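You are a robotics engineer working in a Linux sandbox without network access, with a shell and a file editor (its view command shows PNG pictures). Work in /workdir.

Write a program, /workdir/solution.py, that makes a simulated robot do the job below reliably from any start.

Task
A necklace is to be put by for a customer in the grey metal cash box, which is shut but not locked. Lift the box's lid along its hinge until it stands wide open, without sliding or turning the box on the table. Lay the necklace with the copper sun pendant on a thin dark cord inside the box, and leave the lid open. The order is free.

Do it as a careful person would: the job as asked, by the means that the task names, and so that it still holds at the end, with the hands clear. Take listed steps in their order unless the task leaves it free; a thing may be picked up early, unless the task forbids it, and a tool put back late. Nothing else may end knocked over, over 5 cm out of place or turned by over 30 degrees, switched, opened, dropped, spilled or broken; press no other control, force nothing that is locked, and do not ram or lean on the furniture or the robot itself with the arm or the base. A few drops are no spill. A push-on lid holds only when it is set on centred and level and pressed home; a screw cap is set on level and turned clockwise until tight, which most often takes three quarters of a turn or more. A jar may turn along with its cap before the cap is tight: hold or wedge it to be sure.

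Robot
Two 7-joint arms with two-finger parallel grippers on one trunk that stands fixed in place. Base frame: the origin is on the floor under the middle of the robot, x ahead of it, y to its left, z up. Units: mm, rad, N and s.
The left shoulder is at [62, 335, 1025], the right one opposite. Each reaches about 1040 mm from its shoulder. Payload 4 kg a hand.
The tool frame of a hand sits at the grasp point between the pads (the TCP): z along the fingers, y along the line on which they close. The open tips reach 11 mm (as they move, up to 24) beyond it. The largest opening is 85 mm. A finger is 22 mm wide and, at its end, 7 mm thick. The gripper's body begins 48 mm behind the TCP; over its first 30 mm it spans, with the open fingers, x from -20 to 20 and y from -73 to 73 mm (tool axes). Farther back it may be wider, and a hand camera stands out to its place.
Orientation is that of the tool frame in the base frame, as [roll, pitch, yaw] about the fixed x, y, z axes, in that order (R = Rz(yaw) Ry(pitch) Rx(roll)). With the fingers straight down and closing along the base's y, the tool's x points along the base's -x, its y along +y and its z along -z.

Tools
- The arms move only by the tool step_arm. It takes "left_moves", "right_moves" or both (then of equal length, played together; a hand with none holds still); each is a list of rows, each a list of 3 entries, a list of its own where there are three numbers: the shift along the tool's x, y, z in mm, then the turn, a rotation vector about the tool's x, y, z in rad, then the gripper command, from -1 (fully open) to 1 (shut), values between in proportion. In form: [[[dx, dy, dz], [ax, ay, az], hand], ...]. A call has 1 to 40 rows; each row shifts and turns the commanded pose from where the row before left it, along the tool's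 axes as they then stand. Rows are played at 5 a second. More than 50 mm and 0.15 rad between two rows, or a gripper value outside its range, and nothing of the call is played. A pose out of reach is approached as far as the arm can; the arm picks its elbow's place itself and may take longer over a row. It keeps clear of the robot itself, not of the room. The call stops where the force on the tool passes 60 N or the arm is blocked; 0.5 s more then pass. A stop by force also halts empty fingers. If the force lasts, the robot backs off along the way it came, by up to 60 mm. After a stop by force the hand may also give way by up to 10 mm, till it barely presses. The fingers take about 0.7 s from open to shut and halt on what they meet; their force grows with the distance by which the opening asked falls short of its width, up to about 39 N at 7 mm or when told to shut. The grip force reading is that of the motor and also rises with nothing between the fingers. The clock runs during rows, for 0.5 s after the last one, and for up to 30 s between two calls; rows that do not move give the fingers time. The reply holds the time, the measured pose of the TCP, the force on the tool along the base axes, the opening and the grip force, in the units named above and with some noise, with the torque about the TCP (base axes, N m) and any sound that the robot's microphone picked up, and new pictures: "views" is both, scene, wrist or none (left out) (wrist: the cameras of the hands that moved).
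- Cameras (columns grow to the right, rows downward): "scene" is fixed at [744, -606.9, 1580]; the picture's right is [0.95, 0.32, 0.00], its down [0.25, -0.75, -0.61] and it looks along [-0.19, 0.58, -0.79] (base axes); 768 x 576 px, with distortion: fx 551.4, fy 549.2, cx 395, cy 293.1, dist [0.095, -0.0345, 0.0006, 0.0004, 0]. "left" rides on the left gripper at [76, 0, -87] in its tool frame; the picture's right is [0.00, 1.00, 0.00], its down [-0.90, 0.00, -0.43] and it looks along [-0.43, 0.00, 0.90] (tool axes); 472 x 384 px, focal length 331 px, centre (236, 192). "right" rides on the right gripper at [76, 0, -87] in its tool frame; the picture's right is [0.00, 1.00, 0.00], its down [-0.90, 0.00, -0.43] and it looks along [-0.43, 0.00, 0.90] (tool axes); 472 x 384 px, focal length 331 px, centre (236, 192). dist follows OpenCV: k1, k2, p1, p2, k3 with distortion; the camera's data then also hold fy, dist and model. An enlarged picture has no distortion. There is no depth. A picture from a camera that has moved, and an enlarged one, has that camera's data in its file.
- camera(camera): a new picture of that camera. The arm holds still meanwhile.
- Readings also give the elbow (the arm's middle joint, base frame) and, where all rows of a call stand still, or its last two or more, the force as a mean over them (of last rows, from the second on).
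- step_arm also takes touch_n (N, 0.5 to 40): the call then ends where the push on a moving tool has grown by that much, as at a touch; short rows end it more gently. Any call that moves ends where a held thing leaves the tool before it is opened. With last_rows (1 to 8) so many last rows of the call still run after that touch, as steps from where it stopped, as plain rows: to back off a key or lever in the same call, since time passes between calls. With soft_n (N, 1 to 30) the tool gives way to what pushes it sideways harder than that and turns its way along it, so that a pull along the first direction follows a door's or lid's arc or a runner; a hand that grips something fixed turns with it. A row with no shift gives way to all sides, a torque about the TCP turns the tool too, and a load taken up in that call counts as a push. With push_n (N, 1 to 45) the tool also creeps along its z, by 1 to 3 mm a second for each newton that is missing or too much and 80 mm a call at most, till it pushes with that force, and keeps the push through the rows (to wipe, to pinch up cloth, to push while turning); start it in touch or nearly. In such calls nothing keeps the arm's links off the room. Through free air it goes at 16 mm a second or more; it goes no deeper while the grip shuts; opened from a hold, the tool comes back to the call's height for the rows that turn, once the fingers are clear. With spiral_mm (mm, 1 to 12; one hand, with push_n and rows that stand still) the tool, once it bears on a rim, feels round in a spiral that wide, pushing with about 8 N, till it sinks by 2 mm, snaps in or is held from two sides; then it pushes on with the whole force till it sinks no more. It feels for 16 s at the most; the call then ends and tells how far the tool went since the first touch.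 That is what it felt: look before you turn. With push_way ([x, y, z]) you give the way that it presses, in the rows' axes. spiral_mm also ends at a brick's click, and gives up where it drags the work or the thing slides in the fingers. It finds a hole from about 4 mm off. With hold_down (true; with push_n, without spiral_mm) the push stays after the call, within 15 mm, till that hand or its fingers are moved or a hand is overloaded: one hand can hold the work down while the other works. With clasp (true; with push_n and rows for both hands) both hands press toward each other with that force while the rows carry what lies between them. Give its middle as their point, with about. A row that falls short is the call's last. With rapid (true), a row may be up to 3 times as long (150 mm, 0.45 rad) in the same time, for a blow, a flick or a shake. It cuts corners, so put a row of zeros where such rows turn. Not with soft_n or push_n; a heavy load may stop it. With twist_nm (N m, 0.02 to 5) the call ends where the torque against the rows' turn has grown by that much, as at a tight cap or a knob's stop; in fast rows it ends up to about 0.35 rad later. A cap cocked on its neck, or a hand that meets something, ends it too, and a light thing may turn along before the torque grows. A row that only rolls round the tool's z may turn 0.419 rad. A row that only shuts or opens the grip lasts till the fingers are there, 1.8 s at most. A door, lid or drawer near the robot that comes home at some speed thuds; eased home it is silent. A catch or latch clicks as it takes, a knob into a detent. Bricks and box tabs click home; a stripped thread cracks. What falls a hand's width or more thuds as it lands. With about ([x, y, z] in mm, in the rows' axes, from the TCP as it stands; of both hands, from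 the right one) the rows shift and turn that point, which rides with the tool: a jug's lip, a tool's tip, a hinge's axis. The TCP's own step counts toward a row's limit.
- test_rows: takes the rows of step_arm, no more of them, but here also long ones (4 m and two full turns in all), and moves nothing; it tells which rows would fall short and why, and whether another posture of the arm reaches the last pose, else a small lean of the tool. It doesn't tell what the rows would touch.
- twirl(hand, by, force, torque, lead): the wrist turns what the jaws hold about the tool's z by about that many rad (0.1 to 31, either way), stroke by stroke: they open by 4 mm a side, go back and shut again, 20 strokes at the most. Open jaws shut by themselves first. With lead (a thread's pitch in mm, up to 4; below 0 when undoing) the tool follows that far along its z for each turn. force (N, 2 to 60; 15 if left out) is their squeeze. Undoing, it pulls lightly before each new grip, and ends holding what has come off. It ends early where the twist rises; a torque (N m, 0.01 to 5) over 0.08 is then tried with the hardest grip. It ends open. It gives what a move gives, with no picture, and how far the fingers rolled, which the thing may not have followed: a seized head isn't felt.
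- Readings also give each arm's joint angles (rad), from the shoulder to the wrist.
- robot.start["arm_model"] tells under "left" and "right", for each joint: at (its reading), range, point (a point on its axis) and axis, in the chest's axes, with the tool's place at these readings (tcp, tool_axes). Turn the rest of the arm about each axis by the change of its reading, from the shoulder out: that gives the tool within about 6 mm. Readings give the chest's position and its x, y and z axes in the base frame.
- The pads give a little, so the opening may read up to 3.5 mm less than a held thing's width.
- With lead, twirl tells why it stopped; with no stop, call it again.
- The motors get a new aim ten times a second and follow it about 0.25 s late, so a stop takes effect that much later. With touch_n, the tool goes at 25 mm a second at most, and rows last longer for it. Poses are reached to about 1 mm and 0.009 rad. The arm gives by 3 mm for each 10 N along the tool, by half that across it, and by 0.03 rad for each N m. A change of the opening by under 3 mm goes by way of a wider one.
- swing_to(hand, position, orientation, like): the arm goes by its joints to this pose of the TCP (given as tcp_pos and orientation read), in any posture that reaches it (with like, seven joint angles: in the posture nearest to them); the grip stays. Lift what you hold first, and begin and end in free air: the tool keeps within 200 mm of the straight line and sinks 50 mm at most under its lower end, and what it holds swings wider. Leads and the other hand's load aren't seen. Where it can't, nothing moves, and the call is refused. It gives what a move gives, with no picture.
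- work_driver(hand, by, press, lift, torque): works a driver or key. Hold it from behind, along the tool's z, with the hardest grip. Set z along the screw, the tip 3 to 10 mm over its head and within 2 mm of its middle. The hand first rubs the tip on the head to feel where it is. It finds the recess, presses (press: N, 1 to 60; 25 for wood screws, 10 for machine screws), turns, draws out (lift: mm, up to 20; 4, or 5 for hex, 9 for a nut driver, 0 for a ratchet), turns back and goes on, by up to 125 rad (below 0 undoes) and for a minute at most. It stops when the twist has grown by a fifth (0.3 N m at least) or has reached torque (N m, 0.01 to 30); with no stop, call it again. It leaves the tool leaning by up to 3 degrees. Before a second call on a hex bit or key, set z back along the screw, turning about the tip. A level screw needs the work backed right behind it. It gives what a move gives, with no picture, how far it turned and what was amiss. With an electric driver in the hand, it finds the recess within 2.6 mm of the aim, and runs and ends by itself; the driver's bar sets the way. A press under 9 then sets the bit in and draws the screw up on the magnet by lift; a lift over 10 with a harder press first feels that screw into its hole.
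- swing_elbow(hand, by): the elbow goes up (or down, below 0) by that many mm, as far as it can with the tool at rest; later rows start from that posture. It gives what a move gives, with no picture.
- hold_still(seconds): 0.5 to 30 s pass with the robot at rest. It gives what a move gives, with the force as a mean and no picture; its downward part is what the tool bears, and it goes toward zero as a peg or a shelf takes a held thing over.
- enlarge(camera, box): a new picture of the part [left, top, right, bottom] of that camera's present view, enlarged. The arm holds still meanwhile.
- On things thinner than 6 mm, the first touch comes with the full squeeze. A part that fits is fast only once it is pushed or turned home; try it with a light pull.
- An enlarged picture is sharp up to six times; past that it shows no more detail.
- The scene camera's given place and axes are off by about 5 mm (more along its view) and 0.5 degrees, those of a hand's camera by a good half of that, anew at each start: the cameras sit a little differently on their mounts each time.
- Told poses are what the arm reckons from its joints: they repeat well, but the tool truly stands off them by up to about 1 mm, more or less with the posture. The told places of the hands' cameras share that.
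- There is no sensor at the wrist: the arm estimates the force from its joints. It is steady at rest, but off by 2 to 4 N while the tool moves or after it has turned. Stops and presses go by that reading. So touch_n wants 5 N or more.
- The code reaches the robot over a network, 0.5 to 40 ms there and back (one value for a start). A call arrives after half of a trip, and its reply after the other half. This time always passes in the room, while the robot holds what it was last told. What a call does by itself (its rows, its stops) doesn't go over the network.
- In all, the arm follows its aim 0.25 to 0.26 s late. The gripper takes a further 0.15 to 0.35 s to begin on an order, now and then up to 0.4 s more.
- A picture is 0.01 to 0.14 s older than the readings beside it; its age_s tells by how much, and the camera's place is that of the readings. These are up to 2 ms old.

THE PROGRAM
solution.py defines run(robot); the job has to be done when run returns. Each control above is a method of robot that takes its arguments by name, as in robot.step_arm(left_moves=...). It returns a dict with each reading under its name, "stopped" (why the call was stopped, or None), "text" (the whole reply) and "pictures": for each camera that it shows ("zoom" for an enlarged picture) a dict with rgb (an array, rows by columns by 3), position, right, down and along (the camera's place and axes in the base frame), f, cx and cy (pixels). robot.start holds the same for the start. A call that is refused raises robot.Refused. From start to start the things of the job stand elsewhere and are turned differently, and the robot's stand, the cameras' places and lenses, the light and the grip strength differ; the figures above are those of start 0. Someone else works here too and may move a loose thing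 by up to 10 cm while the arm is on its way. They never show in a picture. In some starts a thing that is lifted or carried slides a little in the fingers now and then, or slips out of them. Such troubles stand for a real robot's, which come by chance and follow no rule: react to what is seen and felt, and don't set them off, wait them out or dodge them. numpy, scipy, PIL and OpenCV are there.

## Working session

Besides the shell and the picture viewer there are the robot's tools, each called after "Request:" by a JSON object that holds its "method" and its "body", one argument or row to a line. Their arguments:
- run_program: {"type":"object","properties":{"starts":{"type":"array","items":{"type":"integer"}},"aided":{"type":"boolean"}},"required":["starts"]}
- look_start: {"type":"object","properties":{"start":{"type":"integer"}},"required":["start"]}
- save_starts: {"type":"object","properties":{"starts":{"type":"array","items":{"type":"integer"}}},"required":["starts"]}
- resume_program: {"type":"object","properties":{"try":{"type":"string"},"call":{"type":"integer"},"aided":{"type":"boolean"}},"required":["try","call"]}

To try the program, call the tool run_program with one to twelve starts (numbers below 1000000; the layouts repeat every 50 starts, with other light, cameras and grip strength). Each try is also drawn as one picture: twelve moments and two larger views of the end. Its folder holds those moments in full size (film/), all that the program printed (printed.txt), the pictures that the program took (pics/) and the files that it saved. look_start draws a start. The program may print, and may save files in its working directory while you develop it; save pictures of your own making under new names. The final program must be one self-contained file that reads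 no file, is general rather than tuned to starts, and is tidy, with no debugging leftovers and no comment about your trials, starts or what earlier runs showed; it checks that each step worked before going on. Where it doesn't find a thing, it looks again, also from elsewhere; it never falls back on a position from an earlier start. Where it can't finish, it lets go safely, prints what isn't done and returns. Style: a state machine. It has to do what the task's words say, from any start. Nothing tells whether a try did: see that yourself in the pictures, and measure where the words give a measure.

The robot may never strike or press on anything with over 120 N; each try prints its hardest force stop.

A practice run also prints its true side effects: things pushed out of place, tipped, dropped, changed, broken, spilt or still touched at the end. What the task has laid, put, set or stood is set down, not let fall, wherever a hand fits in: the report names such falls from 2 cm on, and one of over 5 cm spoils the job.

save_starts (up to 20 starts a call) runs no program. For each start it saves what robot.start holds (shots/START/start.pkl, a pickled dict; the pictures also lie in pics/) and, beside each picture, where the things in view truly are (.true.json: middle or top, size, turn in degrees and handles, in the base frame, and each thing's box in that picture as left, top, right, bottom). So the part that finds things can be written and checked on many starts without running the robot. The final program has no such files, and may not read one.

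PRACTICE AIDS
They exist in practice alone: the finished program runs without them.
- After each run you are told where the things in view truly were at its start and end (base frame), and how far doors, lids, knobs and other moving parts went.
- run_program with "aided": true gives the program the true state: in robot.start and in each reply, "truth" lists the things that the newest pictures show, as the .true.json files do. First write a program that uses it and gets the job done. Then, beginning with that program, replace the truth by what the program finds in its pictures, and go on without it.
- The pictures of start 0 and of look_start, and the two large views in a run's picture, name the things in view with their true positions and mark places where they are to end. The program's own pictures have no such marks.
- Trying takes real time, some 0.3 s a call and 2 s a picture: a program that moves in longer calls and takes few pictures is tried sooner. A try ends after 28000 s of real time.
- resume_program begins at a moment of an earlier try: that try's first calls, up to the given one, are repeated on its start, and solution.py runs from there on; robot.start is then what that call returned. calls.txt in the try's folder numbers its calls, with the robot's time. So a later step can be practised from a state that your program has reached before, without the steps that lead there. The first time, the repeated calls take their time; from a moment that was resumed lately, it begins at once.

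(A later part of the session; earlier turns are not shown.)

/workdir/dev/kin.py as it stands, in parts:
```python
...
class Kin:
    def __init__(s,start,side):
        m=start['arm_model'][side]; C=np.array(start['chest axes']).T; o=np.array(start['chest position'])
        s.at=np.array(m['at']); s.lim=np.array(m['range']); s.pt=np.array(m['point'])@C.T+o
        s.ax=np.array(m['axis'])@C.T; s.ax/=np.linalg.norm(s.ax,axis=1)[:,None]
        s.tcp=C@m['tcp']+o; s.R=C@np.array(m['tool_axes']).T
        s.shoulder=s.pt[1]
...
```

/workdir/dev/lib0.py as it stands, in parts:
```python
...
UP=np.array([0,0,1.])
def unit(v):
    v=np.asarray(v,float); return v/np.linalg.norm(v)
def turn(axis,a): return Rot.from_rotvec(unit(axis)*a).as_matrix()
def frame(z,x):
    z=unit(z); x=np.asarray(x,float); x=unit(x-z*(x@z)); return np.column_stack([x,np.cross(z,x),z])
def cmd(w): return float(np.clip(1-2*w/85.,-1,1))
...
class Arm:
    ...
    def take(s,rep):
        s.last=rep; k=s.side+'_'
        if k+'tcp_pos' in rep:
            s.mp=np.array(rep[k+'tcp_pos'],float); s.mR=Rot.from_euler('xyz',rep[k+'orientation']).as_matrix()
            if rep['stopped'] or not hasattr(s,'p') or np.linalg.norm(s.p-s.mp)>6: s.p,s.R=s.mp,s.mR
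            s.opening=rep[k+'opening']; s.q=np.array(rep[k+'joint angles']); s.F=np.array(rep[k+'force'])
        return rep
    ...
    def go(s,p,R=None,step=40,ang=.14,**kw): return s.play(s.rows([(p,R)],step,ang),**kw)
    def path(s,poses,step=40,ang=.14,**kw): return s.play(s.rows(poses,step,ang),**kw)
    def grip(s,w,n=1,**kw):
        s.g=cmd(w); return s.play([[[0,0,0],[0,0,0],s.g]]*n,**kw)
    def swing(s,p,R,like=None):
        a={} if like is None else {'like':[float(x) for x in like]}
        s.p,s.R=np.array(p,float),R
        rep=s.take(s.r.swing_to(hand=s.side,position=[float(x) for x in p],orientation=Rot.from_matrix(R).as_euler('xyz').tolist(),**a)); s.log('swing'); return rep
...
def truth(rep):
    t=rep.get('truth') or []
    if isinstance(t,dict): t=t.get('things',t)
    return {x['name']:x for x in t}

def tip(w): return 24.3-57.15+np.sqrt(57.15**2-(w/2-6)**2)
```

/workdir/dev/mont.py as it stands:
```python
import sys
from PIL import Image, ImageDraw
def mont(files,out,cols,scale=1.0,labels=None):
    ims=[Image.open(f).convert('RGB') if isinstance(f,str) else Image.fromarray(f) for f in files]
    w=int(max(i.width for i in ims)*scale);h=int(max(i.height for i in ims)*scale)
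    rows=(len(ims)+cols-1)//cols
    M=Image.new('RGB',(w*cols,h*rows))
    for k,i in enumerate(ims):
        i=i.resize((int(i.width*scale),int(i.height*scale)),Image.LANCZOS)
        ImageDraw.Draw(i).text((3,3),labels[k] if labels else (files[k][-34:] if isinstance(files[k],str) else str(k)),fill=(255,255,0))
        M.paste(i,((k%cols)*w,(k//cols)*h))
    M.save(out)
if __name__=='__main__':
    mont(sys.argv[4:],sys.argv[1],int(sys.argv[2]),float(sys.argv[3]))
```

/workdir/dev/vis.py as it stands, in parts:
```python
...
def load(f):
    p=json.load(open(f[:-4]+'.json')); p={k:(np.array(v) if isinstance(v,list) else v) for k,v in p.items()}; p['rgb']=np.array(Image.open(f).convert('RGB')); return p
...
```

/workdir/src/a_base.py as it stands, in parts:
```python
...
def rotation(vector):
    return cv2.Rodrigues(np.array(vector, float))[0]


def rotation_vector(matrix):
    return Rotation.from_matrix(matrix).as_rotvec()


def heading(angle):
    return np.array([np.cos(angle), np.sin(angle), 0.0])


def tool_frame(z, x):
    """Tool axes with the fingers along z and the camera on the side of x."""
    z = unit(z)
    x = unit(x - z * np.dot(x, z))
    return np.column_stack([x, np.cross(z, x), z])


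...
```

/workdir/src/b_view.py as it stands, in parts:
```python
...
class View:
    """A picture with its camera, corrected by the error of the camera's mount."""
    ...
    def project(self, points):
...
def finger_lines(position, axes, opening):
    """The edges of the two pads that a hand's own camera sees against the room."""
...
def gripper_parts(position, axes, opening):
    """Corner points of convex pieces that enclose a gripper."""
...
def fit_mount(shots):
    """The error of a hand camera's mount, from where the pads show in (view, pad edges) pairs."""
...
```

Request:
{"method": "resume_program", "body": {
  "try": "015_start4",
  "call": 17,
  "aided": true
}}

```text
start 4: the program ran to its end; ended at 126 s after 79 calls; force stops 0; side effects: none; picture: runs/023_start4/film.png
truly, at the start (base frame, mm): lid of the cash box middle [647.0, -345.0, 828.0], turned to -0.0 degrees (shut 0.0, open 100.0); copper sun necklace middle [691.0, 284.0, 753.0], turned -90.0 degrees; cash box middle [650.0, -347.0, 777.0], turned 55.0 degrees; turquoise shell pendant middle [580.0, 82.0, 757.0], turned -90.0 degrees; malachite sun pendant middle [585.0, 28.0, 758.0], turned -90.0 degrees; drop charm middle [577.0, 113.0, 756.0], turned -90.0 degrees; lapis sun pendant middle [585.0, -27.0, 758.0], turned -90.0 degrees; dolphin charm middle [586.0, 103.0, 756.0], turned -90.0 degrees; malachite stone charm middle [595.0, 67.0, 757.0], turned -90.0 degrees; green stone pendant middle [581.0, 135.0, 759.0], turned -90.0 degrees; linen liner middle [602.0, -2.0, 754.0], turned -90.0 degrees; shell charm middle [602.0, 98.0, 756.0], turned -90.0 degrees; linen liner middle [602.0, 100.0, 753.0], turned -90.0 degrees; seahorse charm middle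 [609.0, 108.0, 758.0], turned -90.0 degrees; copper sun charm middle [616.0, 85.0, 758.0], turned -90.0 degrees; cash box key middle [709.0, -380.0, 785.0], turned to 90.0 degrees (shut 0.0, open 90.0)
truly, at the end (base frame, mm): lid of the cash box middle [647.0, -345.0, 828.0], turned to -0.0 degrees (shut 0.0, open 100.0); copper sun necklace middle [687.0, 283.0, 753.0], turned -98.0 degrees; cash box middle [650.0, -347.0, 777.0], turned 55.0 degrees; wire heart earring middle [634.0, 320.0, 753.0], turned -90.0 degrees; beaded ring earring middle [584.0, 328.0, 752.0], turned -90.0 degrees; wire heart earring middle [633.0, 353.0, 752.0], turned -90.0 degrees; beaded ring earring middle [583.0, 355.0, 752.0], turned -90.0 degrees; oval hoop earring middle [691.0, 309.0, 752.0], turned -90.0 degrees; oval hoop earring middle [688.0, 328.0, 752.0], turned -90.0 degrees; linen liner middle [602.0, 169.0, 754.0], turned -90.0 degrees; copper bangle middle [597.0, 166.0, 756.0], turned -90.0 degrees; jasper copper ring middle [690.0, 192.0, 757.0], turned -90.0 degrees; large hoop earring middle [691.0, 363.0, 751.0], turned -90.0 degrees; oblong hoop earring middle [726.0, 314.0, 751.0], turned -90.0 degrees; oblong hoop earring middle [723.0, 329.0, 751.0], turned -90.0 degrees; wide plain copper ring middle [677.0, 168.0, 765.0], turned -90.0 degrees
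truly, parts that move: lid of the cash box turns from 0 (shut) to 100 (open) degrees: -0 at the start, -0 to -0 on the way, -0 at the end; cash box key turns from 0 (shut) to 90 (open) degrees: 90 at the start, 90 to 90 on the way, 90 at the end
TRIAL 612 80 -2 [(23, 26.8, 0.6, -0.5), (19.8, 22.0, 4.6, -0.2)]
STOP d): the held thing left the tool; th
   lifted 3 20.0 0.0 [690.0, 285.0, 753.0] -91.0
TRIAL 612 80 2 [(23, 23.1, 0.1, 2.2), (19.8, 20.0, 0.1, 2.2), (16.6, 18.7, 6.9, 3.1)]
STOP d): the held thing left the tool; th
   lifted 6 16.7 0.1 [689.0, 287.0, 753.0] -93.0
STOP d): the held thing left the tool; th
TRIAL 612 80 3.5 [(13.4, 13.2, 0.0, 5.7), (10.2, 10.3, 0.0, 5.8), (7, 7.3, 0.0, 5.8)]
TRIAL 620 80 -2 [(19.8, 20.0, 1.5, -0.3), (16.6, 16.1, 1.2, 0.0), (13.4, 14.7, 4.4, 0.0)]
   lifted 25 14.3 3.6 [685.0, 282.0, 767.0] -95.0
TRIAL 628 80 -2 [(13.4, 14.1, 1.2, -0.1), (10.2, 9.9, 0.8, -0.1), (7, 7.3, 0.0, -0.3)]
TRIAL 636 80 -2 [(13.4, 12.8, 0.2, -0.3), (10.2, 10.3, 0.4, -0.3), (7, 5.5, 0.2, -0.4)]
TRIAL 604 80 -2 [(23, 22.4, 0.1, -0.6), (19.8, 21.1, 3.8, -0.4)]
STOP d): the held thing left the tool; th
   lifted 5 19.6 0.0 [687.0, 281.0, 753.0] -96.0
TRIAL 614 65 -2 [(23, 23.5, 1.1, -0.4), (19.8, 23.5, 9.7, -0.4)]
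STOP d): the held thing left the tool; th
   lifted 5 19.6 0.0 [687.0, 283.0, 753.0] -98.0
```

```bash
cd /workdir && cat dev/lib0.py > solution.py && cat >> solution.py <<'E'
def run(robot):
    np.set_printoptions(suppress=True)
    L=Arm(robot,'left'); Rr=Arm(robot,'right'); Arm.log=lambda s,tag='':None
    R=frame(-UP,[-1,0.02,0])
    L.grip(16)
    L.swing([650,279,900],R,like=[0.47,1.1,0.9,1.24,-0.88,1.19,-2.65])
    Rr.swing([600,-200,950],frame([0.1,1,.3],[0,0,1]))
    def show(tag,r):
        n=truth(r).get('copper sun necklace')
        print(tag,round(L.mp[2]-774),L.opening,L.last['left_grasp_force'],n and n['centre'],n and n['yaw'])
    for x,press,W in [(658,3,3),(658,4,2.8),(658,4,3.1)]:
        c=np.array([x,279.2,774])
        L.go(c+[0,0,26],R)
        c[:2]-=(L.mp-L.p)[:2]*.7
        L.go([*c[:2],774-press],R,step=3); f0=L.F[2]
        show('closed',L.grip(W,4,views='wrist')); robot.enlarge(camera='left',box=[196,200,276,265])
        r=L.go(c+[0,0,45],step=3,views='wrist'); show('lift',r); robot.enlarge(camera='left',box=[196,200,276,265])
        if L.last['left_grasp_force']>3: break
        L.grip(16)
    show('up',L.go(c+[0,0,200],step=10,views='both'))
    R2=frame(-UP,[-1,.3,0])
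    show('over',L.go([640,60,974],R2,step=20,views='both')); robot.camera(camera='right')
    L.take(robot.hold_still(seconds=20)); show('wait',L.grip(W,1,views='wrist'));robot.enlarge(camera='left',box=[196,200,276,265])
    robot.camera(camera='right')
    show('shake',L.path([([640,60+40*(k%2),974+20*(k%2)],R2) for k in range(1,21)],step=50,views='both'));robot.enlarge(camera='left',box=[196,200,276,265])
E
```

```text
(no output)
```

Request:
{"method": "run_program", "body": {
  "starts": [4],
  "aided": true
}}

```text
start 4: the program crashed; ended at 17 s after 3 calls; force stops 0; side effects: none; picture: runs/024_start4/film.png
truly, at the start (base frame, mm): lid of the cash box middle [647.0, -345.0, 828.0], turned to -0.0 degrees (shut 0.0, open 100.0); copper sun necklace middle [691.0, 284.0, 753.0], turned -90.0 degrees; cash box middle [650.0, -347.0, 777.0], turned 55.0 degrees; turquoise shell pendant middle [580.0, 82.0, 757.0], turned -90.0 degrees; malachite sun pendant middle [585.0, 28.0, 758.0], turned -90.0 degrees; drop charm middle [577.0, 113.0, 756.0], turned -90.0 degrees; lapis sun pendant middle [585.0, -27.0, 758.0], turned -90.0 degrees; dolphin charm middle [586.0, 103.0, 756.0], turned -90.0 degrees; malachite stone charm middle [595.0, 67.0, 757.0], turned -90.0 degrees; green stone pendant middle [581.0, 135.0, 759.0], turned -90.0 degrees; linen liner middle [602.0, -2.0, 754.0], turned -90.0 degrees; shell charm middle [602.0, 98.0, 756.0], turned -90.0 degrees; linen liner middle [602.0, 100.0, 753.0], turned -90.0 degrees; seahorse charm middle [609.0, 108.0, 758.0], turned -90.0 degrees; copper sun charm middle [616.0, 85.0, 758.0], turned -90.0 degrees; cash box key middle [709.0, -380.0, 785.0], turned to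 90.0 degrees (shut 0.0, open 90.0)
truly, at the end (base frame, mm): lid of the cash box middle [647.0, -345.0, 828.0], turned to -0.0 degrees (shut 0.0, open 100.0); copper sun necklace middle [691.0, 284.0, 753.0], turned -90.0 degrees; cash box middle [650.0, -347.0, 777.0], turned 55.0 degrees; wire heart earring middle [634.0, 318.0, 753.0], turned -90.0 degrees; oval hoop earring middle [691.0, 309.0, 752.0], turned -90.0 degrees; wide plain copper ring middle [677.0, 201.0, 765.0], turned -90.0 degrees; jasper copper ring middle [690.0, 225.0, 757.0], turned -90.0 degrees; oval hoop earring middle [688.0, 328.0, 752.0], turned -90.0 degrees; wire heart earring middle [633.0, 353.0, 752.0], turned -90.0 degrees; beaded ring earring middle [584.0, 328.0, 752.0], turned -90.0 degrees; oblong hoop earring middle [726.0, 314.0, 751.0], turned -90.0 degrees; amethyst copper ring middle [697.0, 198.0, 757.0], turned -90.0 degrees; moonstone silver ring middle [716.0, 211.0, 757.0], turned -90.0 degrees; copper bangle middle [597.0, 200.0, 756.0], turned -90.0 degrees; linen liner middle [602.0, 202.0, 754.0], turned -90.0 degrees; oblong hoop earring middle [723.0, 329.0, 751.0], turned -90.0 degrees
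truly, parts that move: lid of the cash box turns from 0 (shut) to 100 (open) degrees: -0 at the start, -0 to -0 on the way, -0 at the end; cash box key turns from 0 (shut) to 90 (open) degrees: 90 at the start, 90 to 90 on the way, 90 at the end
Traceback (most recent call last):
  File "solution.py", line 67, in run
    Rr.swing([600,-200,950],frame([0.1,1,.3],[0,0,1]))
    ~~~~~~~~^^^^^^^^^^^^^^^^^^^^^^^^^^^^^^^^^^^^^^^^^^
  File "solution.py", line 52, in swing
    rep=s.take(s.r.swing_to(hand=s.side,position=[float(x) for x in p],orientation=Rot.from_matrix(R).as_euler('xyz').tolist(),**a)); s.log('swing'); return rep
               ~~~~~~~~~~~~^^^^^^^^^^^^^^^^^^^^^^^^^^^^^^^^^^^^^^^^^^^^^^^^^^^^^^^^^^^^^^^^^^^^^^^^^^^^^^^^^^^^^^^^^^^^^^^^^^^^^^^^
Refused: it found no way there; nothing moved
```

```bash
cd /workdir && python3 - <<'E'
s=open('solution.py').read()
s=s.replace("    Rr.swing([600,-200,950],frame([0.1,1,.3],[0,0,1]))\n","    try: Rr.swing([620,-160,950],frame([0.3,1,-.1],[0,0,1]))\n    except robot.Refused as e: print(e)\n")
open('solution.py','w').write(s)
E
```

```text
(no output)
```

Request:
{"method": "run_program", "body": {
  "starts": [4],
  "aided": true
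}}

```text
start 4: the program ran to its end; ended at 71 s after 18 calls; force stops 0; side effects: none; picture: runs/025_start4/film.png
truly, at the start (base frame, mm): lid of the cash box middle [647.0, -345.0, 828.0], turned to -0.0 degrees (shut 0.0, open 100.0); copper sun necklace middle [691.0, 284.0, 753.0], turned -90.0 degrees; cash box middle [650.0, -347.0, 777.0], turned 55.0 degrees; turquoise shell pendant middle [580.0, 82.0, 757.0], turned -90.0 degrees; malachite sun pendant middle [585.0, 28.0, 758.0], turned -90.0 degrees; drop charm middle [577.0, 113.0, 756.0], turned -90.0 degrees; lapis sun pendant middle [585.0, -27.0, 758.0], turned -90.0 degrees; dolphin charm middle [586.0, 103.0, 756.0], turned -90.0 degrees; malachite stone charm middle [595.0, 67.0, 757.0], turned -90.0 degrees; green stone pendant middle [581.0, 135.0, 759.0], turned -90.0 degrees; linen liner middle [602.0, -2.0, 754.0], turned -90.0 degrees; shell charm middle [602.0, 98.0, 756.0], turned -90.0 degrees; linen liner middle [602.0, 100.0, 753.0], turned -90.0 degrees; seahorse charm middle [609.0, 108.0, 758.0], turned -90.0 degrees; copper sun charm middle [616.0, 85.0, 758.0], turned -90.0 degrees; cash box key middle [709.0, -380.0, 785.0], turned to 90.0 degrees (shut 0.0, open 90.0)
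truly, at the end (base frame, mm): lid of the cash box middle [647.0, -345.0, 828.0], turned to -0.0 degrees (shut 0.0, open 100.0); copper sun necklace middle [683.0, 280.0, 753.0], turned -85.0 degrees; cash box middle [650.0, -347.0, 777.0], turned 55.0 degrees; fish bead middle [626.0, 62.0, 757.0], turned -90.0 degrees; enamel charm middle [641.0, 78.0, 756.0], turned -90.0 degrees; copper sun charm middle [616.0, 85.0, 758.0], turned -90.0 degrees; rose quartz sun charm middle [674.0, 88.0, 757.0], turned -90.0 degrees; quartz link drop middle [688.0, 75.0, 758.0], turned -90.0 degrees; malachite stone charm middle [595.0, 67.0, 757.0], turned -90.0 degrees; ray charm middle [644.0, 105.0, 755.0], turned -90.0 degrees; seahorse charm middle [609.0, 108.0, 758.0], turned -90.0 degrees; shell charm middle [602.0, 98.0, 756.0], turned -90.0 degrees; rose quartz sun pendant middle [689.0, 29.0, 758.0], turned -90.0 degrees; labradorite sun charm middle [674.0, 110.0, 757.0], turned -90.0 degrees; garnet sun pendant middle [625.0, 0.0, 758.0], turned -90.0 degrees; malachite sun pendant middle [585.0, 28.0, 758.0], turned -90.0 degrees
truly, parts that move: lid of the cash box turns from 0 (shut) to 100 (open) degrees: -0 at the start, -0 to -0 on the way, -0 at the end; cash box key turns from 0 (shut) to 90 (open) degrees: 90 at the start, 90 to 90 on the way, 90 at the end
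closed 0 2.4 6.1 [691.0, 281.0, 753.0] -84.0
lift 45 2.4 6.4 [690.0, 280.0, 774.0] -82.0
STOP d): the held thing left the tool; th
up 59 2.4 0.0 [683.0, 280.0, 753.0] -85.0
over 199 2.4 0.0 [683.0, 280.0, 753.0] -85.0
wait 199 2.4 0.0 [683.0, 280.0, 753.0] -85.0
shake 199 2.4 0.1 [683.0, 280.0, 753.0] -85.0
```

```bash
cd /workdir && ls runs/025_start4/pics/*.png | xargs -n1 basename | tr '\n' ' '; python3 dev/mont.py /tmp/m.png 3 0.9 $(ls runs/025_start4/pics/*zoom.png | head -2) $(ls runs/025_start4/pics/*left.png | sed -n 3p) $(ls runs/023_start4/pics/*left.png | sed -n 1,3p)
```

```text
000_left.png 000_right.png 000_scene.png 008_left.png 010_zoom.png 011_left.png 012_zoom.png 013_left.png 013_scene.png 014_left.png 014_scene.png 015_right.png 018_left.png 019_zoom.png 020_right.png 021_left.png 021_scene.png 022_zoom.png 
```

View /tmp/m.png

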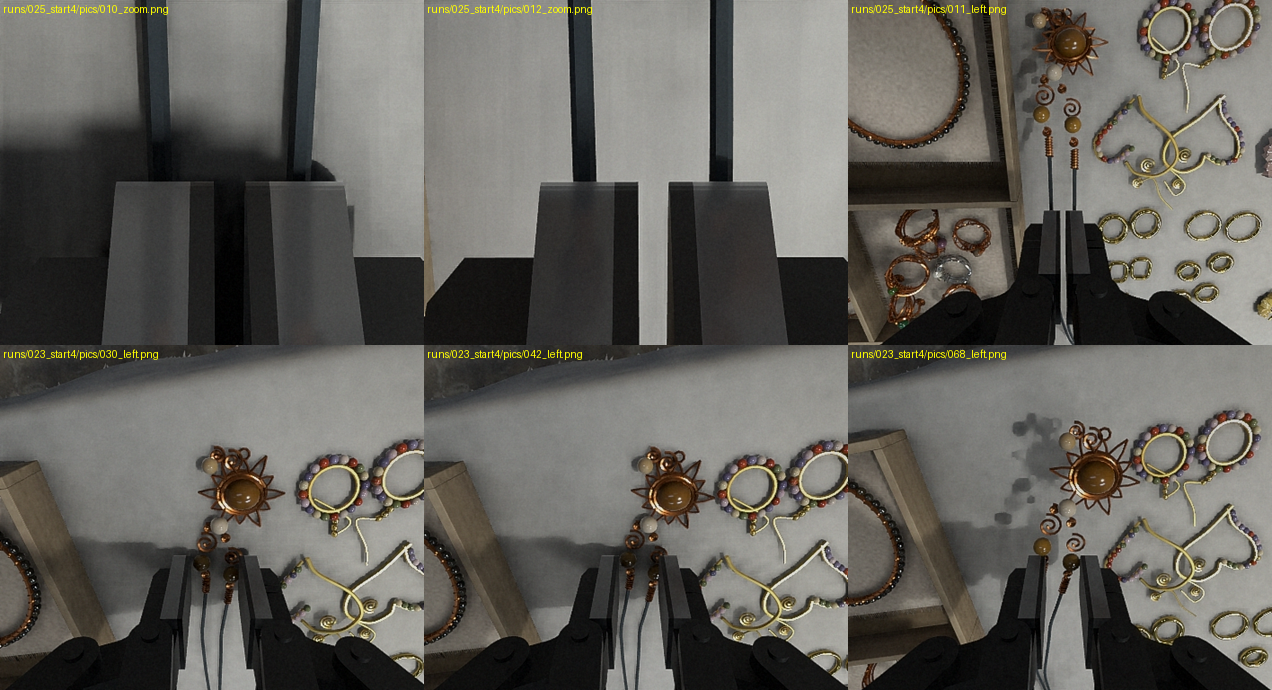

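```bash
cd /workdir && cat dev/lib0.py > solution.py && cat >> solution.py <<'E'
def run(robot):
    np.set_printoptions(suppress=True)
    L=Arm(robot,'left'); Arm.log=lambda s,tag='':None
    R0=frame(-UP,[-1,0.02,0])
    L.g=cmd(16)
    L.go([650,279,830],R0)
    for x,y,pitch,W0,W in [(680,272,10,16,0),(680,272,25,16,0),(680,272,45,16,0),(680,272,45,16,3),(680,272,25,16,3),(580,286,25,42,22),(580,286,45,42,22),(580,286,45,42,0)]:
        a=np.radians(pitch)
        R=turn([0,-1,0],a)@R0
        c=np.array([x,y,750])-R@[9,0,tip(W)-2]+[0,0,2]
        L.g=cmd(W0)
        L.go(c+[0,0,16],R)
        L.go(c+[0,0,-6],R,step=2,touch_n=5); z0=L.mp[2]; low=(L.mp+L.mR@[11,0,tip(W0)])[2]
        L.go([*c[:2],z0-3],R); f0=L.F[2]
        L.grip(W,4,views='wrist'); a=(L.opening,L.last['left_grasp_force'],round(L.mp[2]-z0,1),f0,L.F[2])
        r=L.go(c+[0,0,30],step=3)
        r=L.grip(W,5,views='wrist')
        n=truth(r).get('copper sun necklace')
        print('TRIAL',x,pitch,W,'sharp corner z',round(low,1),[float(k) for k in a],'lifted',round(L.mp[2]-z0),L.opening,L.last['left_grasp_force'],n['centre'],n['yaw'])
        L.go(c+[0,0,2],step=8); L.grip(W0); L.go(c+[0,0,26])
E
```

```text
(no output)
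```

Request:
{"method": "resume_program", "body": {
  "try": "015_start4",
  "call": 17,
  "aided": true
}}

```text
start 4: the program ran to its end; ended at 127 s after 73 calls; force stops 0; side effects: none; picture: runs/026_start4/film.png
truly, at the start (base frame, mm): lid of the cash box middle [647.0, -345.0, 828.0], turned to -0.0 degrees (shut 0.0, open 100.0); copper sun necklace middle [691.0, 284.0, 753.0], turned -90.0 degrees; cash box middle [650.0, -347.0, 777.0], turned 55.0 degrees; turquoise shell pendant middle [580.0, 82.0, 757.0], turned -90.0 degrees; malachite sun pendant middle [585.0, 28.0, 758.0], turned -90.0 degrees; drop charm middle [577.0, 113.0, 756.0], turned -90.0 degrees; lapis sun pendant middle [585.0, -27.0, 758.0], turned -90.0 degrees; dolphin charm middle [586.0, 103.0, 756.0], turned -90.0 degrees; malachite stone charm middle [595.0, 67.0, 757.0], turned -90.0 degrees; green stone pendant middle [581.0, 135.0, 759.0], turned -90.0 degrees; linen liner middle [602.0, -2.0, 754.0], turned -90.0 degrees; shell charm middle [602.0, 98.0, 756.0], turned -90.0 degrees; linen liner middle [602.0, 100.0, 753.0], turned -90.0 degrees; seahorse charm middle [609.0, 108.0, 758.0], turned -90.0 degrees; copper sun charm middle [616.0, 85.0, 758.0], turned -90.0 degrees; cash box key middle [709.0, -380.0, 785.0], turned to 90.0 degrees (shut 0.0, open 90.0)
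truly, at the end (base frame, mm): lid of the cash box middle [647.0, -345.0, 828.0], turned to -0.0 degrees (shut 0.0, open 100.0); copper sun necklace middle [697.0, 276.0, 753.0], turned -86.0 degrees; cash box middle [650.0, -347.0, 777.0], turned 55.0 degrees; beaded ring earring middle [584.0, 328.0, 752.0], turned -90.0 degrees; beaded ring earring middle [583.0, 355.0, 752.0], turned -90.0 degrees; wire heart earring middle [634.0, 318.0, 753.0], turned -90.0 degrees; wire heart earring middle [633.0, 353.0, 752.0], turned -90.0 degrees; linen liner middle [602.0, 169.0, 754.0], turned -90.0 degrees; copper bangle middle [597.0, 166.0, 756.0], turned -90.0 degrees; oval hoop earring middle [691.0, 309.0, 752.0], turned -90.0 degrees; oval hoop earring middle [688.0, 328.0, 752.0], turned -90.0 degrees; fluted hoop earring middle [586.0, 410.0, 751.0], turned -90.0 degrees; rose quartz earring middle [643.0, 405.0, 754.0], turned -90.0 degrees; large hoop earring middle [691.0, 363.0, 751.0], turned -90.0 degrees; jasper copper ring middle [690.0, 192.0, 757.0], turned -90.0 degrees; wide plain copper ring middle [677.0, 168.0, 765.0], turned -90.0 degrees
truly, parts that move: lid of the cash box turns from 0 (shut) to 100 (open) degrees: -0 at the start, -0 to -0 on the way, -0 at the end; cash box key turns from 0 (shut) to 90 (open) degrees: 90 at the start, 90 to 90 on the way, 90 at the end
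STOP nd): the force on the tool changed b
STOP d): the held thing left the tool; th
TRIAL 680 10 0 sharp corner z 749.4 [0.0, 24.5, 2.1, 5.6, 1.6] lifted 30 0.0 25.0 [691.0, 282.0, 753.0] -89.0
STOP nd): the force on the tool changed b
STOP d): the held thing left the tool; th
TRIAL 680 25 0 sharp corner z 749.4 [0.0, 23.0, 1.8, 4.1, 7.2] lifted 4 0.0 26.9 [691.0, 283.0, 753.0] -89.0
STOP nd): the force on the tool changed b
TRIAL 680 45 0 sharp corner z 749.2 [2.4, 27.6, -0.3, 5.5, 5.5] lifted 30 2.4 27.5 [690.0, 282.0, 766.0] -88.0
STOP nd): the force on the tool changed b
TRIAL 680 45 3 sharp corner z 749.3 [4.0, 1.4, -0.3, 4.2, 2.9] lifted 30 4.0 0.0 [690.0, 282.0, 753.0] -88.0
STOP nd): the force on the tool changed b
STOP nd): the held thing left the tool; t
TRIAL 680 25 3 sharp corner z 749.3 [2.4, 7.1, -0.3, 5.1, 5.1] lifted 26 2.0 0.1 [692.0, 281.0, 753.0] -88.0
STOP nd): the force on the tool changed b
STOP d): the held thing left the tool; th
TRIAL 580 25 22 sharp corner z 749.3 [24.9, 8.6, 1.6, 5.4, 8.2] lifted 5 21.6 0.1 [692.0, 279.0, 753.0] -88.0
STOP nd): the force on the tool changed b
STOP d): the held thing left the tool; th
TRIAL 580 45 22 sharp corner z 749.4 [24.9, 7.4, 1.1, 6.4, 7.8] lifted 5 21.6 0.0 [693.0, 279.0, 753.0] -88.0
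STOP nd): the force on the tool changed b
STOP d): the held thing left the tool; th
TRIAL 580 45 0 sharp corner z 749.7 [0.0, 22.7, 6.8, 5.4, 19.0] lifted 9 0.0 21.5 [696.0, 279.0, 753.0] -88.0
```

```bash
cd /workdir && cat dev/lib0.py > solution.py && cat >> solution.py <<'E'
def run(robot):
    np.set_printoptions(suppress=True)
    L=Arm(robot,'left'); Arm.log=lambda s,tag='':None
    R0=frame(-UP,[-1,0.02,0])
    L.g=cmd(16)
    L.go([650,279,830],R0)
    for x,y,pitch,W0,W,press in [(680,272,45,16,0,3),(672,272,45,16,0,3),(665,272,45,16,0,3),(658,272,45,16,0,6),(680,272,45,16,0,6),(672,272,35,16,0,6),(665,272,35,16,0,10),(672,272,0,16,0,16)]:
        a=np.radians(pitch)
        R=turn([0,-1,0],a)@R0
        c=np.array([x,y,749.4])-R@[11,0,tip(W)]
        L.g=cmd(W0)
        L.go(c+[0,0,16],R)
        L.go(c+[0,0,-press],R,step=3); f0=L.F[2]
        L.grip(W,4); a=(L.opening,L.last['left_grasp_force'],round(L.mp[2]-c[2],1),f0,L.F[2])
        out=[]
        for h in (30,70,140):
            r=L.go(c+[-h*h/250,0,h],step=5,views='wrist' if h==140 else None); out.append((round(L.mp[2]-c[2]),L.opening,L.last['left_grasp_force']))
            if L.opening<1: break
        else:
            L.grip(W,40); out.append(('wait',L.opening))
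            L.path([(c+[-h*h/250,0,h],R) for h in (100,70,30)],step=10)
        print('TRIAL',x,pitch,W,press,[float(k) for k in a],out)
        L.go(c+[0,0,2],step=8); L.grip(W0); n=truth(L.go(c+[0,0,26],views='wrist')).get('copper sun necklace'); print(n and (n['centre'],n['yaw']))
E
```

```text
(no output)
```

Request:
{"method": "resume_program", "body": {
  "try": "015_start4",
  "call": 17,
  "aided": true
}}

```text
start 4: the program ran to its end; ended at 202 s after 78 calls; force stops 0; side effects: sun cord was dropped, not set down; copper sun necklace was let fall 6 cm into its place; picture: runs/027_start4/film.png
truly, at the start (base frame, mm): lid of the cash box middle [647.0, -345.0, 828.0], turned to -0.0 degrees (shut 0.0, open 100.0); copper sun necklace middle [691.0, 284.0, 753.0], turned -90.0 degrees; cash box middle [650.0, -347.0, 777.0], turned 55.0 degrees; turquoise shell pendant middle [580.0, 82.0, 757.0], turned -90.0 degrees; malachite sun pendant middle [585.0, 28.0, 758.0], turned -90.0 degrees; drop charm middle [577.0, 113.0, 756.0], turned -90.0 degrees; lapis sun pendant middle [585.0, -27.0, 758.0], turned -90.0 degrees; dolphin charm middle [586.0, 103.0, 756.0], turned -90.0 degrees; malachite stone charm middle [595.0, 67.0, 757.0], turned -90.0 degrees; green stone pendant middle [581.0, 135.0, 759.0], turned -90.0 degrees; linen liner middle [602.0, -2.0, 754.0], turned -90.0 degrees; shell charm middle [602.0, 98.0, 756.0], turned -90.0 degrees; linen liner middle [602.0, 100.0, 753.0], turned -90.0 degrees; seahorse charm middle [609.0, 108.0, 758.0], turned -90.0 degrees; copper sun charm middle [616.0, 85.0, 758.0], turned -90.0 degrees; cash box key middle [709.0, -380.0, 785.0], turned to 90.0 degrees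 (shut 0.0, open 90.0)
truly, at the end (base frame, mm): lid of the cash box middle [647.0, -345.0, 828.0], turned to -0.0 degrees (shut 0.0, open 100.0); copper sun necklace middle [630.0, 278.0, 753.0], turned -86.0 degrees; cash box middle [650.0, -347.0, 777.0], turned 55.0 degrees; oval hoop earring middle [691.0, 309.0, 752.0], turned -90.0 degrees; oval hoop earring middle [688.0, 328.0, 752.0], turned -90.0 degrees; oblong hoop earring middle [726.0, 314.0, 751.0], turned -90.0 degrees; wire heart earring middle [634.0, 318.0, 753.0], turned -90.0 degrees; oblong hoop earring middle [723.0, 329.0, 751.0], turned -90.0 degrees; jasper copper ring middle [690.0, 192.0, 757.0], turned -90.0 degrees; triangle hoop earring middle [756.0, 300.0, 751.0], turned -90.0 degrees; triangle hoop earring middle [756.0, 326.0, 751.0], turned -90.0 degrees; large hoop earring middle [691.0, 363.0, 751.0], turned -90.0 degrees; wire heart earring middle [633.0, 353.0, 752.0], turned -90.0 degrees; narrow plain copper ring middle [751.0, 199.0, 760.0], turned -89.0 degrees; moonstone silver ring middle [716.0, 177.0, 757.0], turned -90.0 degrees; thick hoop earring middle [726.0, 360.0, 752.0], turned -90.0 degrees
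truly, parts that move: lid of the cash box turns from 0 (shut) to 100 (open) degrees: -0 at the start, -0 to -0 on the way, -0 at the end; cash box key turns from 0 (shut) to 90 (open) degrees: 90 at the start, 90 to 90 on the way, 90 at the end
TRIAL 680 45 0 3 [2.4, 27.7, -0.1, 7.0, 5.9] [(30, 2.4, 27.7), (70, 2.4, 27.3), (140, 2.4, 28.1), ('wait', 2.4)]
([690.0, 283.0, 753.0], -88.0)
TRIAL 672 45 0 3 [2.4, 27.5, -0.2, 5.9, 6.2] [(31, 2.4, 27.1), (71, 2.4, 27.4), (141, 2.4, 27.3), ('wait', 2.4)]
([690.0, 281.0, 753.0], -88.0)
TRIAL 665 45 0 3 [2.4, 28.1, -0.2, 5.5, 5.0] [(31, 2.4, 28.0), (71, 2.4, 27.9), (141, 2.4, 27.6), ('wait', 2.4)]
([689.0, 280.0, 753.0], -87.0)
STOP d): the held thing left the tool; th
TRIAL 658 45 0 6 [2.4, 27.2, -0.2, 8.0, 6.9] [(26, 2.4, 27.1), (66, 2.4, 27.9), (136, 2.4, 27.8), ('wait', 2.4)]
([634.0, 277.0, 753.0], -85.0)
TRIAL 680 45 0 6 [2.4, 27.4, -0.4, 11.0, 10.3] [(25, 2.4, 27.0), (70, 2.4, 27.5), (141, 2.4, 27.2), ('wait', 2.4)]
([632.0, 276.0, 753.0], -85.0)
STOP d): the held thing left the tool; th
TRIAL 672 35 0 6 [2.4, 27.4, -0.4, 10.2, 8.9] [(25, 2.4, 27.0), (32, 0.0, 26.3)]
([630.0, 276.0, 753.0], -85.0)
STOP d): the held thing left the tool; th
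TRIAL 665 35 0 10 [2.4, 27.7, -0.3, 18.3, 17.2] [(2, 0.0, 26.1)]
([629.0, 276.0, 753.0], -85.0)
STOP d): the held thing left the tool; th
TRIAL 672 0 0 16 [7.9, 5.3, 0.2, 24.2, 23.0] [(2, 0.0, 24.4)]
STOP d): the held thing left the tool; th
([630.0, 278.0, 753.0], -86.0)
```

```bash
cd /workdir && python3 - <<'E'
import pickle,numpy as np
np.set_printoptions(suppress=True,precision=2,linewidth=150)
d=pickle.load(open('shots/0/start.pkl','rb'))
print(list(d.keys()))
for k,v in d['arm_model']['right'].items(): print(k,np.array(v).round(2).tolist())
E
cat > src/c_arm.py <<'E'

# ---------------------------------------------------------------- arms

HAND_LENGTH = 310.0        # from the wrist's centre to the TCP
OPEN, SHUT = 85.0, 0.0


class Failed(Exception):
    """A step did not work out."""


class Chain:
    """The kinematics of one arm, for many postures at once."""

    def __init__(self, start, side):
        model = start['arm_model'][side]
        origin, chest = np.array(start['chest position']), np.array(start['chest axes'])
        self.rest, self.limits = np.array(model['at']), np.array(model['range']).T
        self.points, self.axes = model['point'] @ chest + origin, unit(model['axis'] @ chest)
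        self.tcp, self.tool = model['tcp'] @ chest + origin, (model['tool_axes'] @ chest).T
        self.shoulder = self.points[1]

    def forward(self, postures):
        """TCP, tool axes, and a point and the axis of each joint."""
        turn, shift, points, axes = np.eye(3)[None], np.zeros((len(postures), 3)), [], []
        for point, axis, angles in zip(self.points, self.axes, (postures - self.rest).T):
            points.append(turn @ point + shift)
            turn = turn @ Rotation.from_rotvec(np.outer(angles, axis)).as_matrix()
            axes.append(turn @ axis)
            shift = points[-1] - turn @ point
        return turn @ self.tcp + shift, turn @ self.tool, np.stack(points, 1), np.stack(axes, 1)

    def solve(self, postures, positions, tools, rounds):
        """Postures for the poses, drawn away from the joints' limits, and the room that they leave."""
        low, high = self.limits
        for _ in range(rounds):
            tcp, tool, points, axes = self.forward(postures)
            error = np.hstack([(positions - tcp) / 300, rotation_vector(tools @ tool.swapaxes(1, 2))])
            jacobian = np.dstack([np.cross(axes, tcp[:, None] - points) / 300, axes]).swapaxes(1, 2)
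            inverse = np.linalg.solve(jacobian @ jacobian.swapaxes(1, 2) + 1e-3 * np.eye(6), jacobian)
            share = (2 * postures - low - high) / (high - low)
            wish = -0.3 * share * [0, 0, 1, 0, 0.2, 0, 0] - 0.15 * share ** 7
            rest = error - np.einsum('nij,nj->ni', jacobian, wish)
            step = wish + np.einsum('nij,ni->nj', inverse, rest)
            postures = np.clip(postures + step / np.maximum(1, 2 * np.abs(step).max(1, keepdims=True)), low, high)
        room = np.minimum(postures - low - [0, 0, 0, 0.15, 0, 0, 0], high - postures).min(1)
        return postures, room - 10 * np.maximum(np.linalg.norm(error, axis=1) - 0.015, 0)

    def rate(self, paths, posture=None):
        """For each path of poses: the least room (rad) to a joint's limit, and the posture to begin in."""
        seeds = [posture] if posture is not None else [
            (self.rest[0], 0.7, 0, 1.4, 0, bend, roll) for bend in (1.0, -0.7) for roll in (-2, 0, 2)]
        postures, room, first = np.tile(seeds, (len(paths), 1)), np.inf, None
        for poses in zip(*paths):
            positions, tools = (np.repeat(part, len(seeds), 0) for part in zip(*poses))
            postures, here = self.solve(postures, positions, tools, 25 if first is None else 6)
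            room = np.minimum(room, here)
            first = postures if first is None else first
        ease = (np.minimum(room, 0.3) - 0.02 * np.abs(first[:, [2, 4]]).sum(1)).reshape(len(paths), -1)
        best = ease.argmax(1) + len(seeds) * np.arange(len(paths))
        return room[best], first[best]

    def within_reach(self, position, tool, longest=690.0):
        """The pose, leant about the TCP as little as lets the wrist be neither too near nor too far."""
        line = position - self.shoulder
        span = np.linalg.norm(line)
        wrist = np.linalg.norm(line - HAND_LENGTH * tool[:, 2])
        now, wanted = (np.arccos(np.clip((span ** 2 + HAND_LENGTH ** 2 - d ** 2) / (2 * span * HAND_LENGTH), -1, 1))
                       for d in (wrist, np.clip(wrist, 390, longest)))
        return position, rotation(unit(np.cross(line, tool[:, 2])) * (wanted - now)) @ tool


def between(first, last, step, turn):
    """Poses that lead from the first to the last in steps no longer than given."""
    shift, swing = last[0] - first[0], rotation_vector(first[1].T @ last[1])
    count = max(1, int(np.ceil(max(np.linalg.norm(shift) / step, np.linalg.norm(swing) / turn))))
    return [(first[0] + shift * k / count, first[1] @ rotation(swing * k / count)) for k in range(1, count + 1)]


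class Arm:
    """One arm: its latest readings, its moves and its camera."""

    def __init__(self, robot, side):
        self.robot, self.side, self.chain = robot, side, Chain(robot.start, side)
        self.read(robot.start)
        self.aim, self.width = self.pose, OPEN
        self.shots, self.mount = [], np.zeros(6)
        picture = self.look().picture
        self.eye = (picture['position'] - self.pose[0]) @ self.pose[1]
        self.gaze = picture['along'] @ self.pose[1]

    def read(self, reply):
        self.stopped = reply['stopped']
        reading = {key[len(self.side) + 1:]: value for key, value in reply.items() if key.startswith(self.side)}
        self.pose = np.array(reading['tcp_pos']), Rotation.from_euler('xyz', reading['orientation']).as_matrix()
        self.posture = np.array(reading['joint angles'])
        self.opening, self.squeeze = reading['opening'], reading['grasp_force']

    def rows(self, poses, step=40.0, turn=0.14):
        """Pairs of a row for step_arm and the pose that it leads to."""
        rows, (position, tool) = [], self.aim
        for goal in poses:
            for pose in between((position, tool), goal, step, turn):
                shift, swing = (pose[0] - position) @ tool, rotation_vector(tool.T @ pose[1])
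                rows.append(([shift.tolist(), swing.tolist(), 1 - 2 * self.width / OPEN], pose))
                position, tool = pose
        return rows

    def can_follow(self, poses):
        """Whether the robot itself finds the poses in reach from where it stands."""
        rows = [row for row, _ in self.rows(poses, 400, 1.0)]
        try:
            return 'every row is in reach' in self.robot.test_rows(**{self.side + '_moves': rows})['text']
        except self.robot.Refused:
            return False

    def attempt(self, poses, step=40.0, turn=0.14, pressing=False, **options):
        """Go through the poses; tells whether the last was reached without a stop."""
        rows = self.rows(poses, step, turn)
        for first in range(0, len(rows), 40):
            moves, aims = zip(*rows[first:first + 40])
            self.read(self.robot.step_arm(**{self.side + '_moves': list(moves)}, **options))
            off = max(np.linalg.norm(self.pose[0] - aims[-1][0]),
                      100 * np.linalg.norm(rotation_vector(self.pose[1].T @ aims[-1][1])))
            self.aim = self.pose if self.stopped or off > (12 if pressing else 1.8) else aims[-1]
            if self.stopped or off > 12:
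                return False
        return True

    def move(self, poses, step=40.0, turn=0.14, **options):
        if not self.attempt(poses, step, turn, **options):
            raise Failed(f'the {self.side} arm stopped: {self.stopped or "out of reach"}')

    def shifted(self, shift):
        return self.aim[0] + shift, self.aim[1]

    def grip(self, width, rows=3, pressing=False):
        self.width = width
        self.attempt([self.aim] * rows, pressing=pressing)

    def raised(self, pose, height):
        """The pose lifted to the height, within reach."""
        return self.chain.within_reach(pose[0] + UP * max(0, height - pose[0][2]), pose[1])

    def swing(self, pose, posture):
        """Go through free air to the pose, ending in the posture."""
        way = between(self.aim, pose, 80, 0.3)
        reached = self.posture[None]
        for position, tool in way:
            reached = self.chain.solve(reached, position[None], tool[None], 6)[0]
        if np.abs(reached - posture).max() < 0.6 and self.can_follow([pose]) and self.attempt([pose]):
            if np.abs(self.posture - posture).max() < 1.0:
                return
        try:
            self.read(self.robot.swing_to(hand=self.side, position=pose[0].tolist(), like=posture.tolist(),
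                                          orientation=Rotation.from_matrix(pose[1]).as_euler('xyz').tolist()))
        except self.robot.Refused as refusal:
            if not self.can_follow([pose]):
                raise Failed(f'the {self.side} arm cannot get there: {refusal}') from refusal
        self.aim = self.pose
        if self.stopped:
            raise Failed(f'the {self.side} arm stopped: {self.stopped}')
        self.move([pose])

    def look(self, others=()):
        """A new view from the hand's camera; the first ones with open fingers also fix its mount."""
        picture = self.robot.camera(camera=self.side)['pictures'][self.side]
        if self.opening > 80 and len(self.shots) < 4:
            self.shots.append((View(picture), finger_lines(*self.pose, self.opening)))
            self.mount = fit_mount(self.shots)
        return View(picture, self.mount, [gripper_parts(*arm.pose, arm.opening) for arm in (self, *others)])

    def enlarged(self, view, point, factor):
        """The part of the present view round the point, enlarged."""
        half = view.size / factor / 2
        middle = np.clip(view.project(point), half, view.size - half)
        box = np.concatenate([middle - half, middle + half]).round().astype(int).tolist()
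        picture = self.robot.enlarge(camera=self.side, box=box)['pictures']['zoom']
        return View(picture, self.mount, view.hands)

E
cat runs/025_start4/pics/011_left.json runs/025_start4/pics/012_zoom.json
```

```text
['stopped', 'text', 'time', 'left_tcp_pos', 'left_orientation', 'left_force', 'left_torque', 'left_opening', 'left_grasp_force', 'left_joint angles', 'left_elbow', 'right_tcp_pos', 'right_orientation', 'right_force', 'right_torque', 'right_opening', 'right_grasp_force', 'right_joint angles', 'right_elbow', 'chest position', 'chest axes', 'pictures', 'arm_model']
at [0.5, 0.41, 0.93, 1.52, -0.33, 1.38, -2.68]
range [[-3.05, 3.05], [-2.2, 2.2], [-3.05, 3.05], [0.03, 2.53], [-3.05, 3.05], [-2.04, 2.04], [-3.05, 3.05]]
point [[60.0, -330.0, -128.4], [62.6, -334.7, 0.0], [138.9, -300.5, 193.1], [214.5, -255.0, 384.2], [400.2, -340.3, 342.5], [493.4, -386.4, 322.3], [493.6, -386.3, 154.9]]
axis [[0.0, 0.0, 1.0], [-0.48, 0.88, 0.0], [-0.35, -0.19, -0.92], [0.36, 0.87, -0.32], [-0.88, 0.44, 0.19], [0.44, 0.9, -0.0], [-0.0, 0.0, 1.0]]
{"position": [582.1, 280.7, 906.1], "right": [0.0204, 0.9998, 0.0014], "down": [0.9025, -0.0189, 0.4303], "along": [0.4303, -0.0075, -0.9027], "f": 330.7, "cx": 236.0, "cy": 192.0, "age_s": 0.018}{"position": [582.1, 280.7, 906.1], "right": [0.0204, 0.9998, 0.0014], "down": [0.9025, -0.019, 0.4303], "along": [0.4303, -0.0076, -0.9027], "f": 1951.0, "cx": 236.0, "cy": -47.0, "age_s": 0.025}Traceback (most recent call last):
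  File "<stdin>", line 5, in <module>
numpy._core._exceptions._UFuncOutputCastingError: Cannot cast ufunc 'multiply' output from dtype('float64') to dtype('bool') with casting rule 'same_kind'
```

```bash
cd /workdir && python3 - <<'E'
import pickle,numpy as np
d=pickle.load(open('shots/0/start.pkl','rb'))
m={s:{k:np.array(v).tolist() for k,v in d['arm_model'][s].items() if k in('at','range','point','axis','tcp','tool_axes')} for s in('left','right')}
open('dev/dbg.py','w').write('''

# ---- dev only
np.set_printoptions(suppress=True,precision=1,linewidth=170)
MODEL=%r
def prep(robot):
    robot.start.setdefault('arm_model',MODEL)
def truth(rep):
    return {x['name']:x for x in rep.get('truth') or []}
def say(tag,*arms):
    print(tag,*[f'| {a.side[0]} p{a.pose[0]} e{a.pose[0]-a.aim[0]} w{a.opening} gf{a.squeeze} q{a.posture} {(a.stopped or "")[24:60]}' for a in arms])
'''%m)
E
cat > dev/build.sh <<'E'
cd /workdir; cat src/*.py dev/dbg.py "$@" > solution.py; python3 -m py_compile solution.py
E
cat > dev/x1.py <<'E'
def run(robot):
    prep(robot)
    L,R=Arm(robot,'left'),Arm(robot,'right')
    off=np.array(truth(robot.start)['copper sun necklace']['centre'])-[691,284,753]
    P=np.array([660,274.7,750])+off; t=heading(-12*DEG); th=47*DEG
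    def pinch(c,t):
        T=tool_frame(t*np.sin(th)-UP*np.cos(th),UP); return c-T@[-11,0,24],T
    c=P+2.5*np.cross(UP,t)
    up=c+UP*70-t*28
    way=unit((up-R.chain.shoulder)*[1,1,0]); t2=np.cross(way,UP)
    take=up+34*t2
    _,T=R.chain.within_reach(take,tool_frame(way*.5-UP,t2),712)
    print('pitch',np.arcsin(-T[2,2])/DEG)
    tp=take-T[:,2]*7
    pathL=[L.raised(pinch(c,t),950),pinch(c+UP*60,t),pinch(c,t),pinch(up,t2)]
    pathR=[R.raised((tp-T[:,2]*150,T),1000),(tp-T[:,2]*150,T),(tp,T)]
    (ml,),(ql,)=L.chain.rate([pathL]); (mr,),(qr,)=R.chain.rate([pathR]); print(ml,ql,mr,qr)
    L.swing(pathL[0],ql); R.swing(pathR[0],qr); say('swung',L,R)
    R.width=40; R.move([pathR[1]])
    L.width=12; L.move([pinch(c+UP*25+np.cross(UP,t)*4,t)]); L.look()
    L.attempt([pinch(c+UP*6,t),pinch(c-UP*6,t)],step=3,touch_n=5); say('touch',L)
    L.attempt([L.shifted(-UP*2)],pressing=True); L.look()
    L.grip(SHUT,pressing=True); say('shut',L)
    L.attempt([pinch(c+UP*30-t*4,t),pinch(up,t2)],step=8,turn=.1); say('lifted',L); R.look()
    R.move([pathR[2]],step=25); R.look(); L.look()
    R.grip(SHUT); say('taken',L,R); R.look()
    L.grip(20); L.move([L.shifted(-L.aim[1][:,2]*30+UP*40+LEFT*20)]); R.look()
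    L.move([L.raised(L.shifted(LEFT*100),1000)])
    R.attempt([R.raised(R.shifted(-t2*40),950)],step=10); say('up',R); R.look()
    for k in range(3):
        r=robot.hold_still(seconds=20); R.read(r); say('wait',R); R.look()
    robot.camera(camera='scene')
E
sh dev/build.sh dev/x1.py
```

```text
(no output)
```

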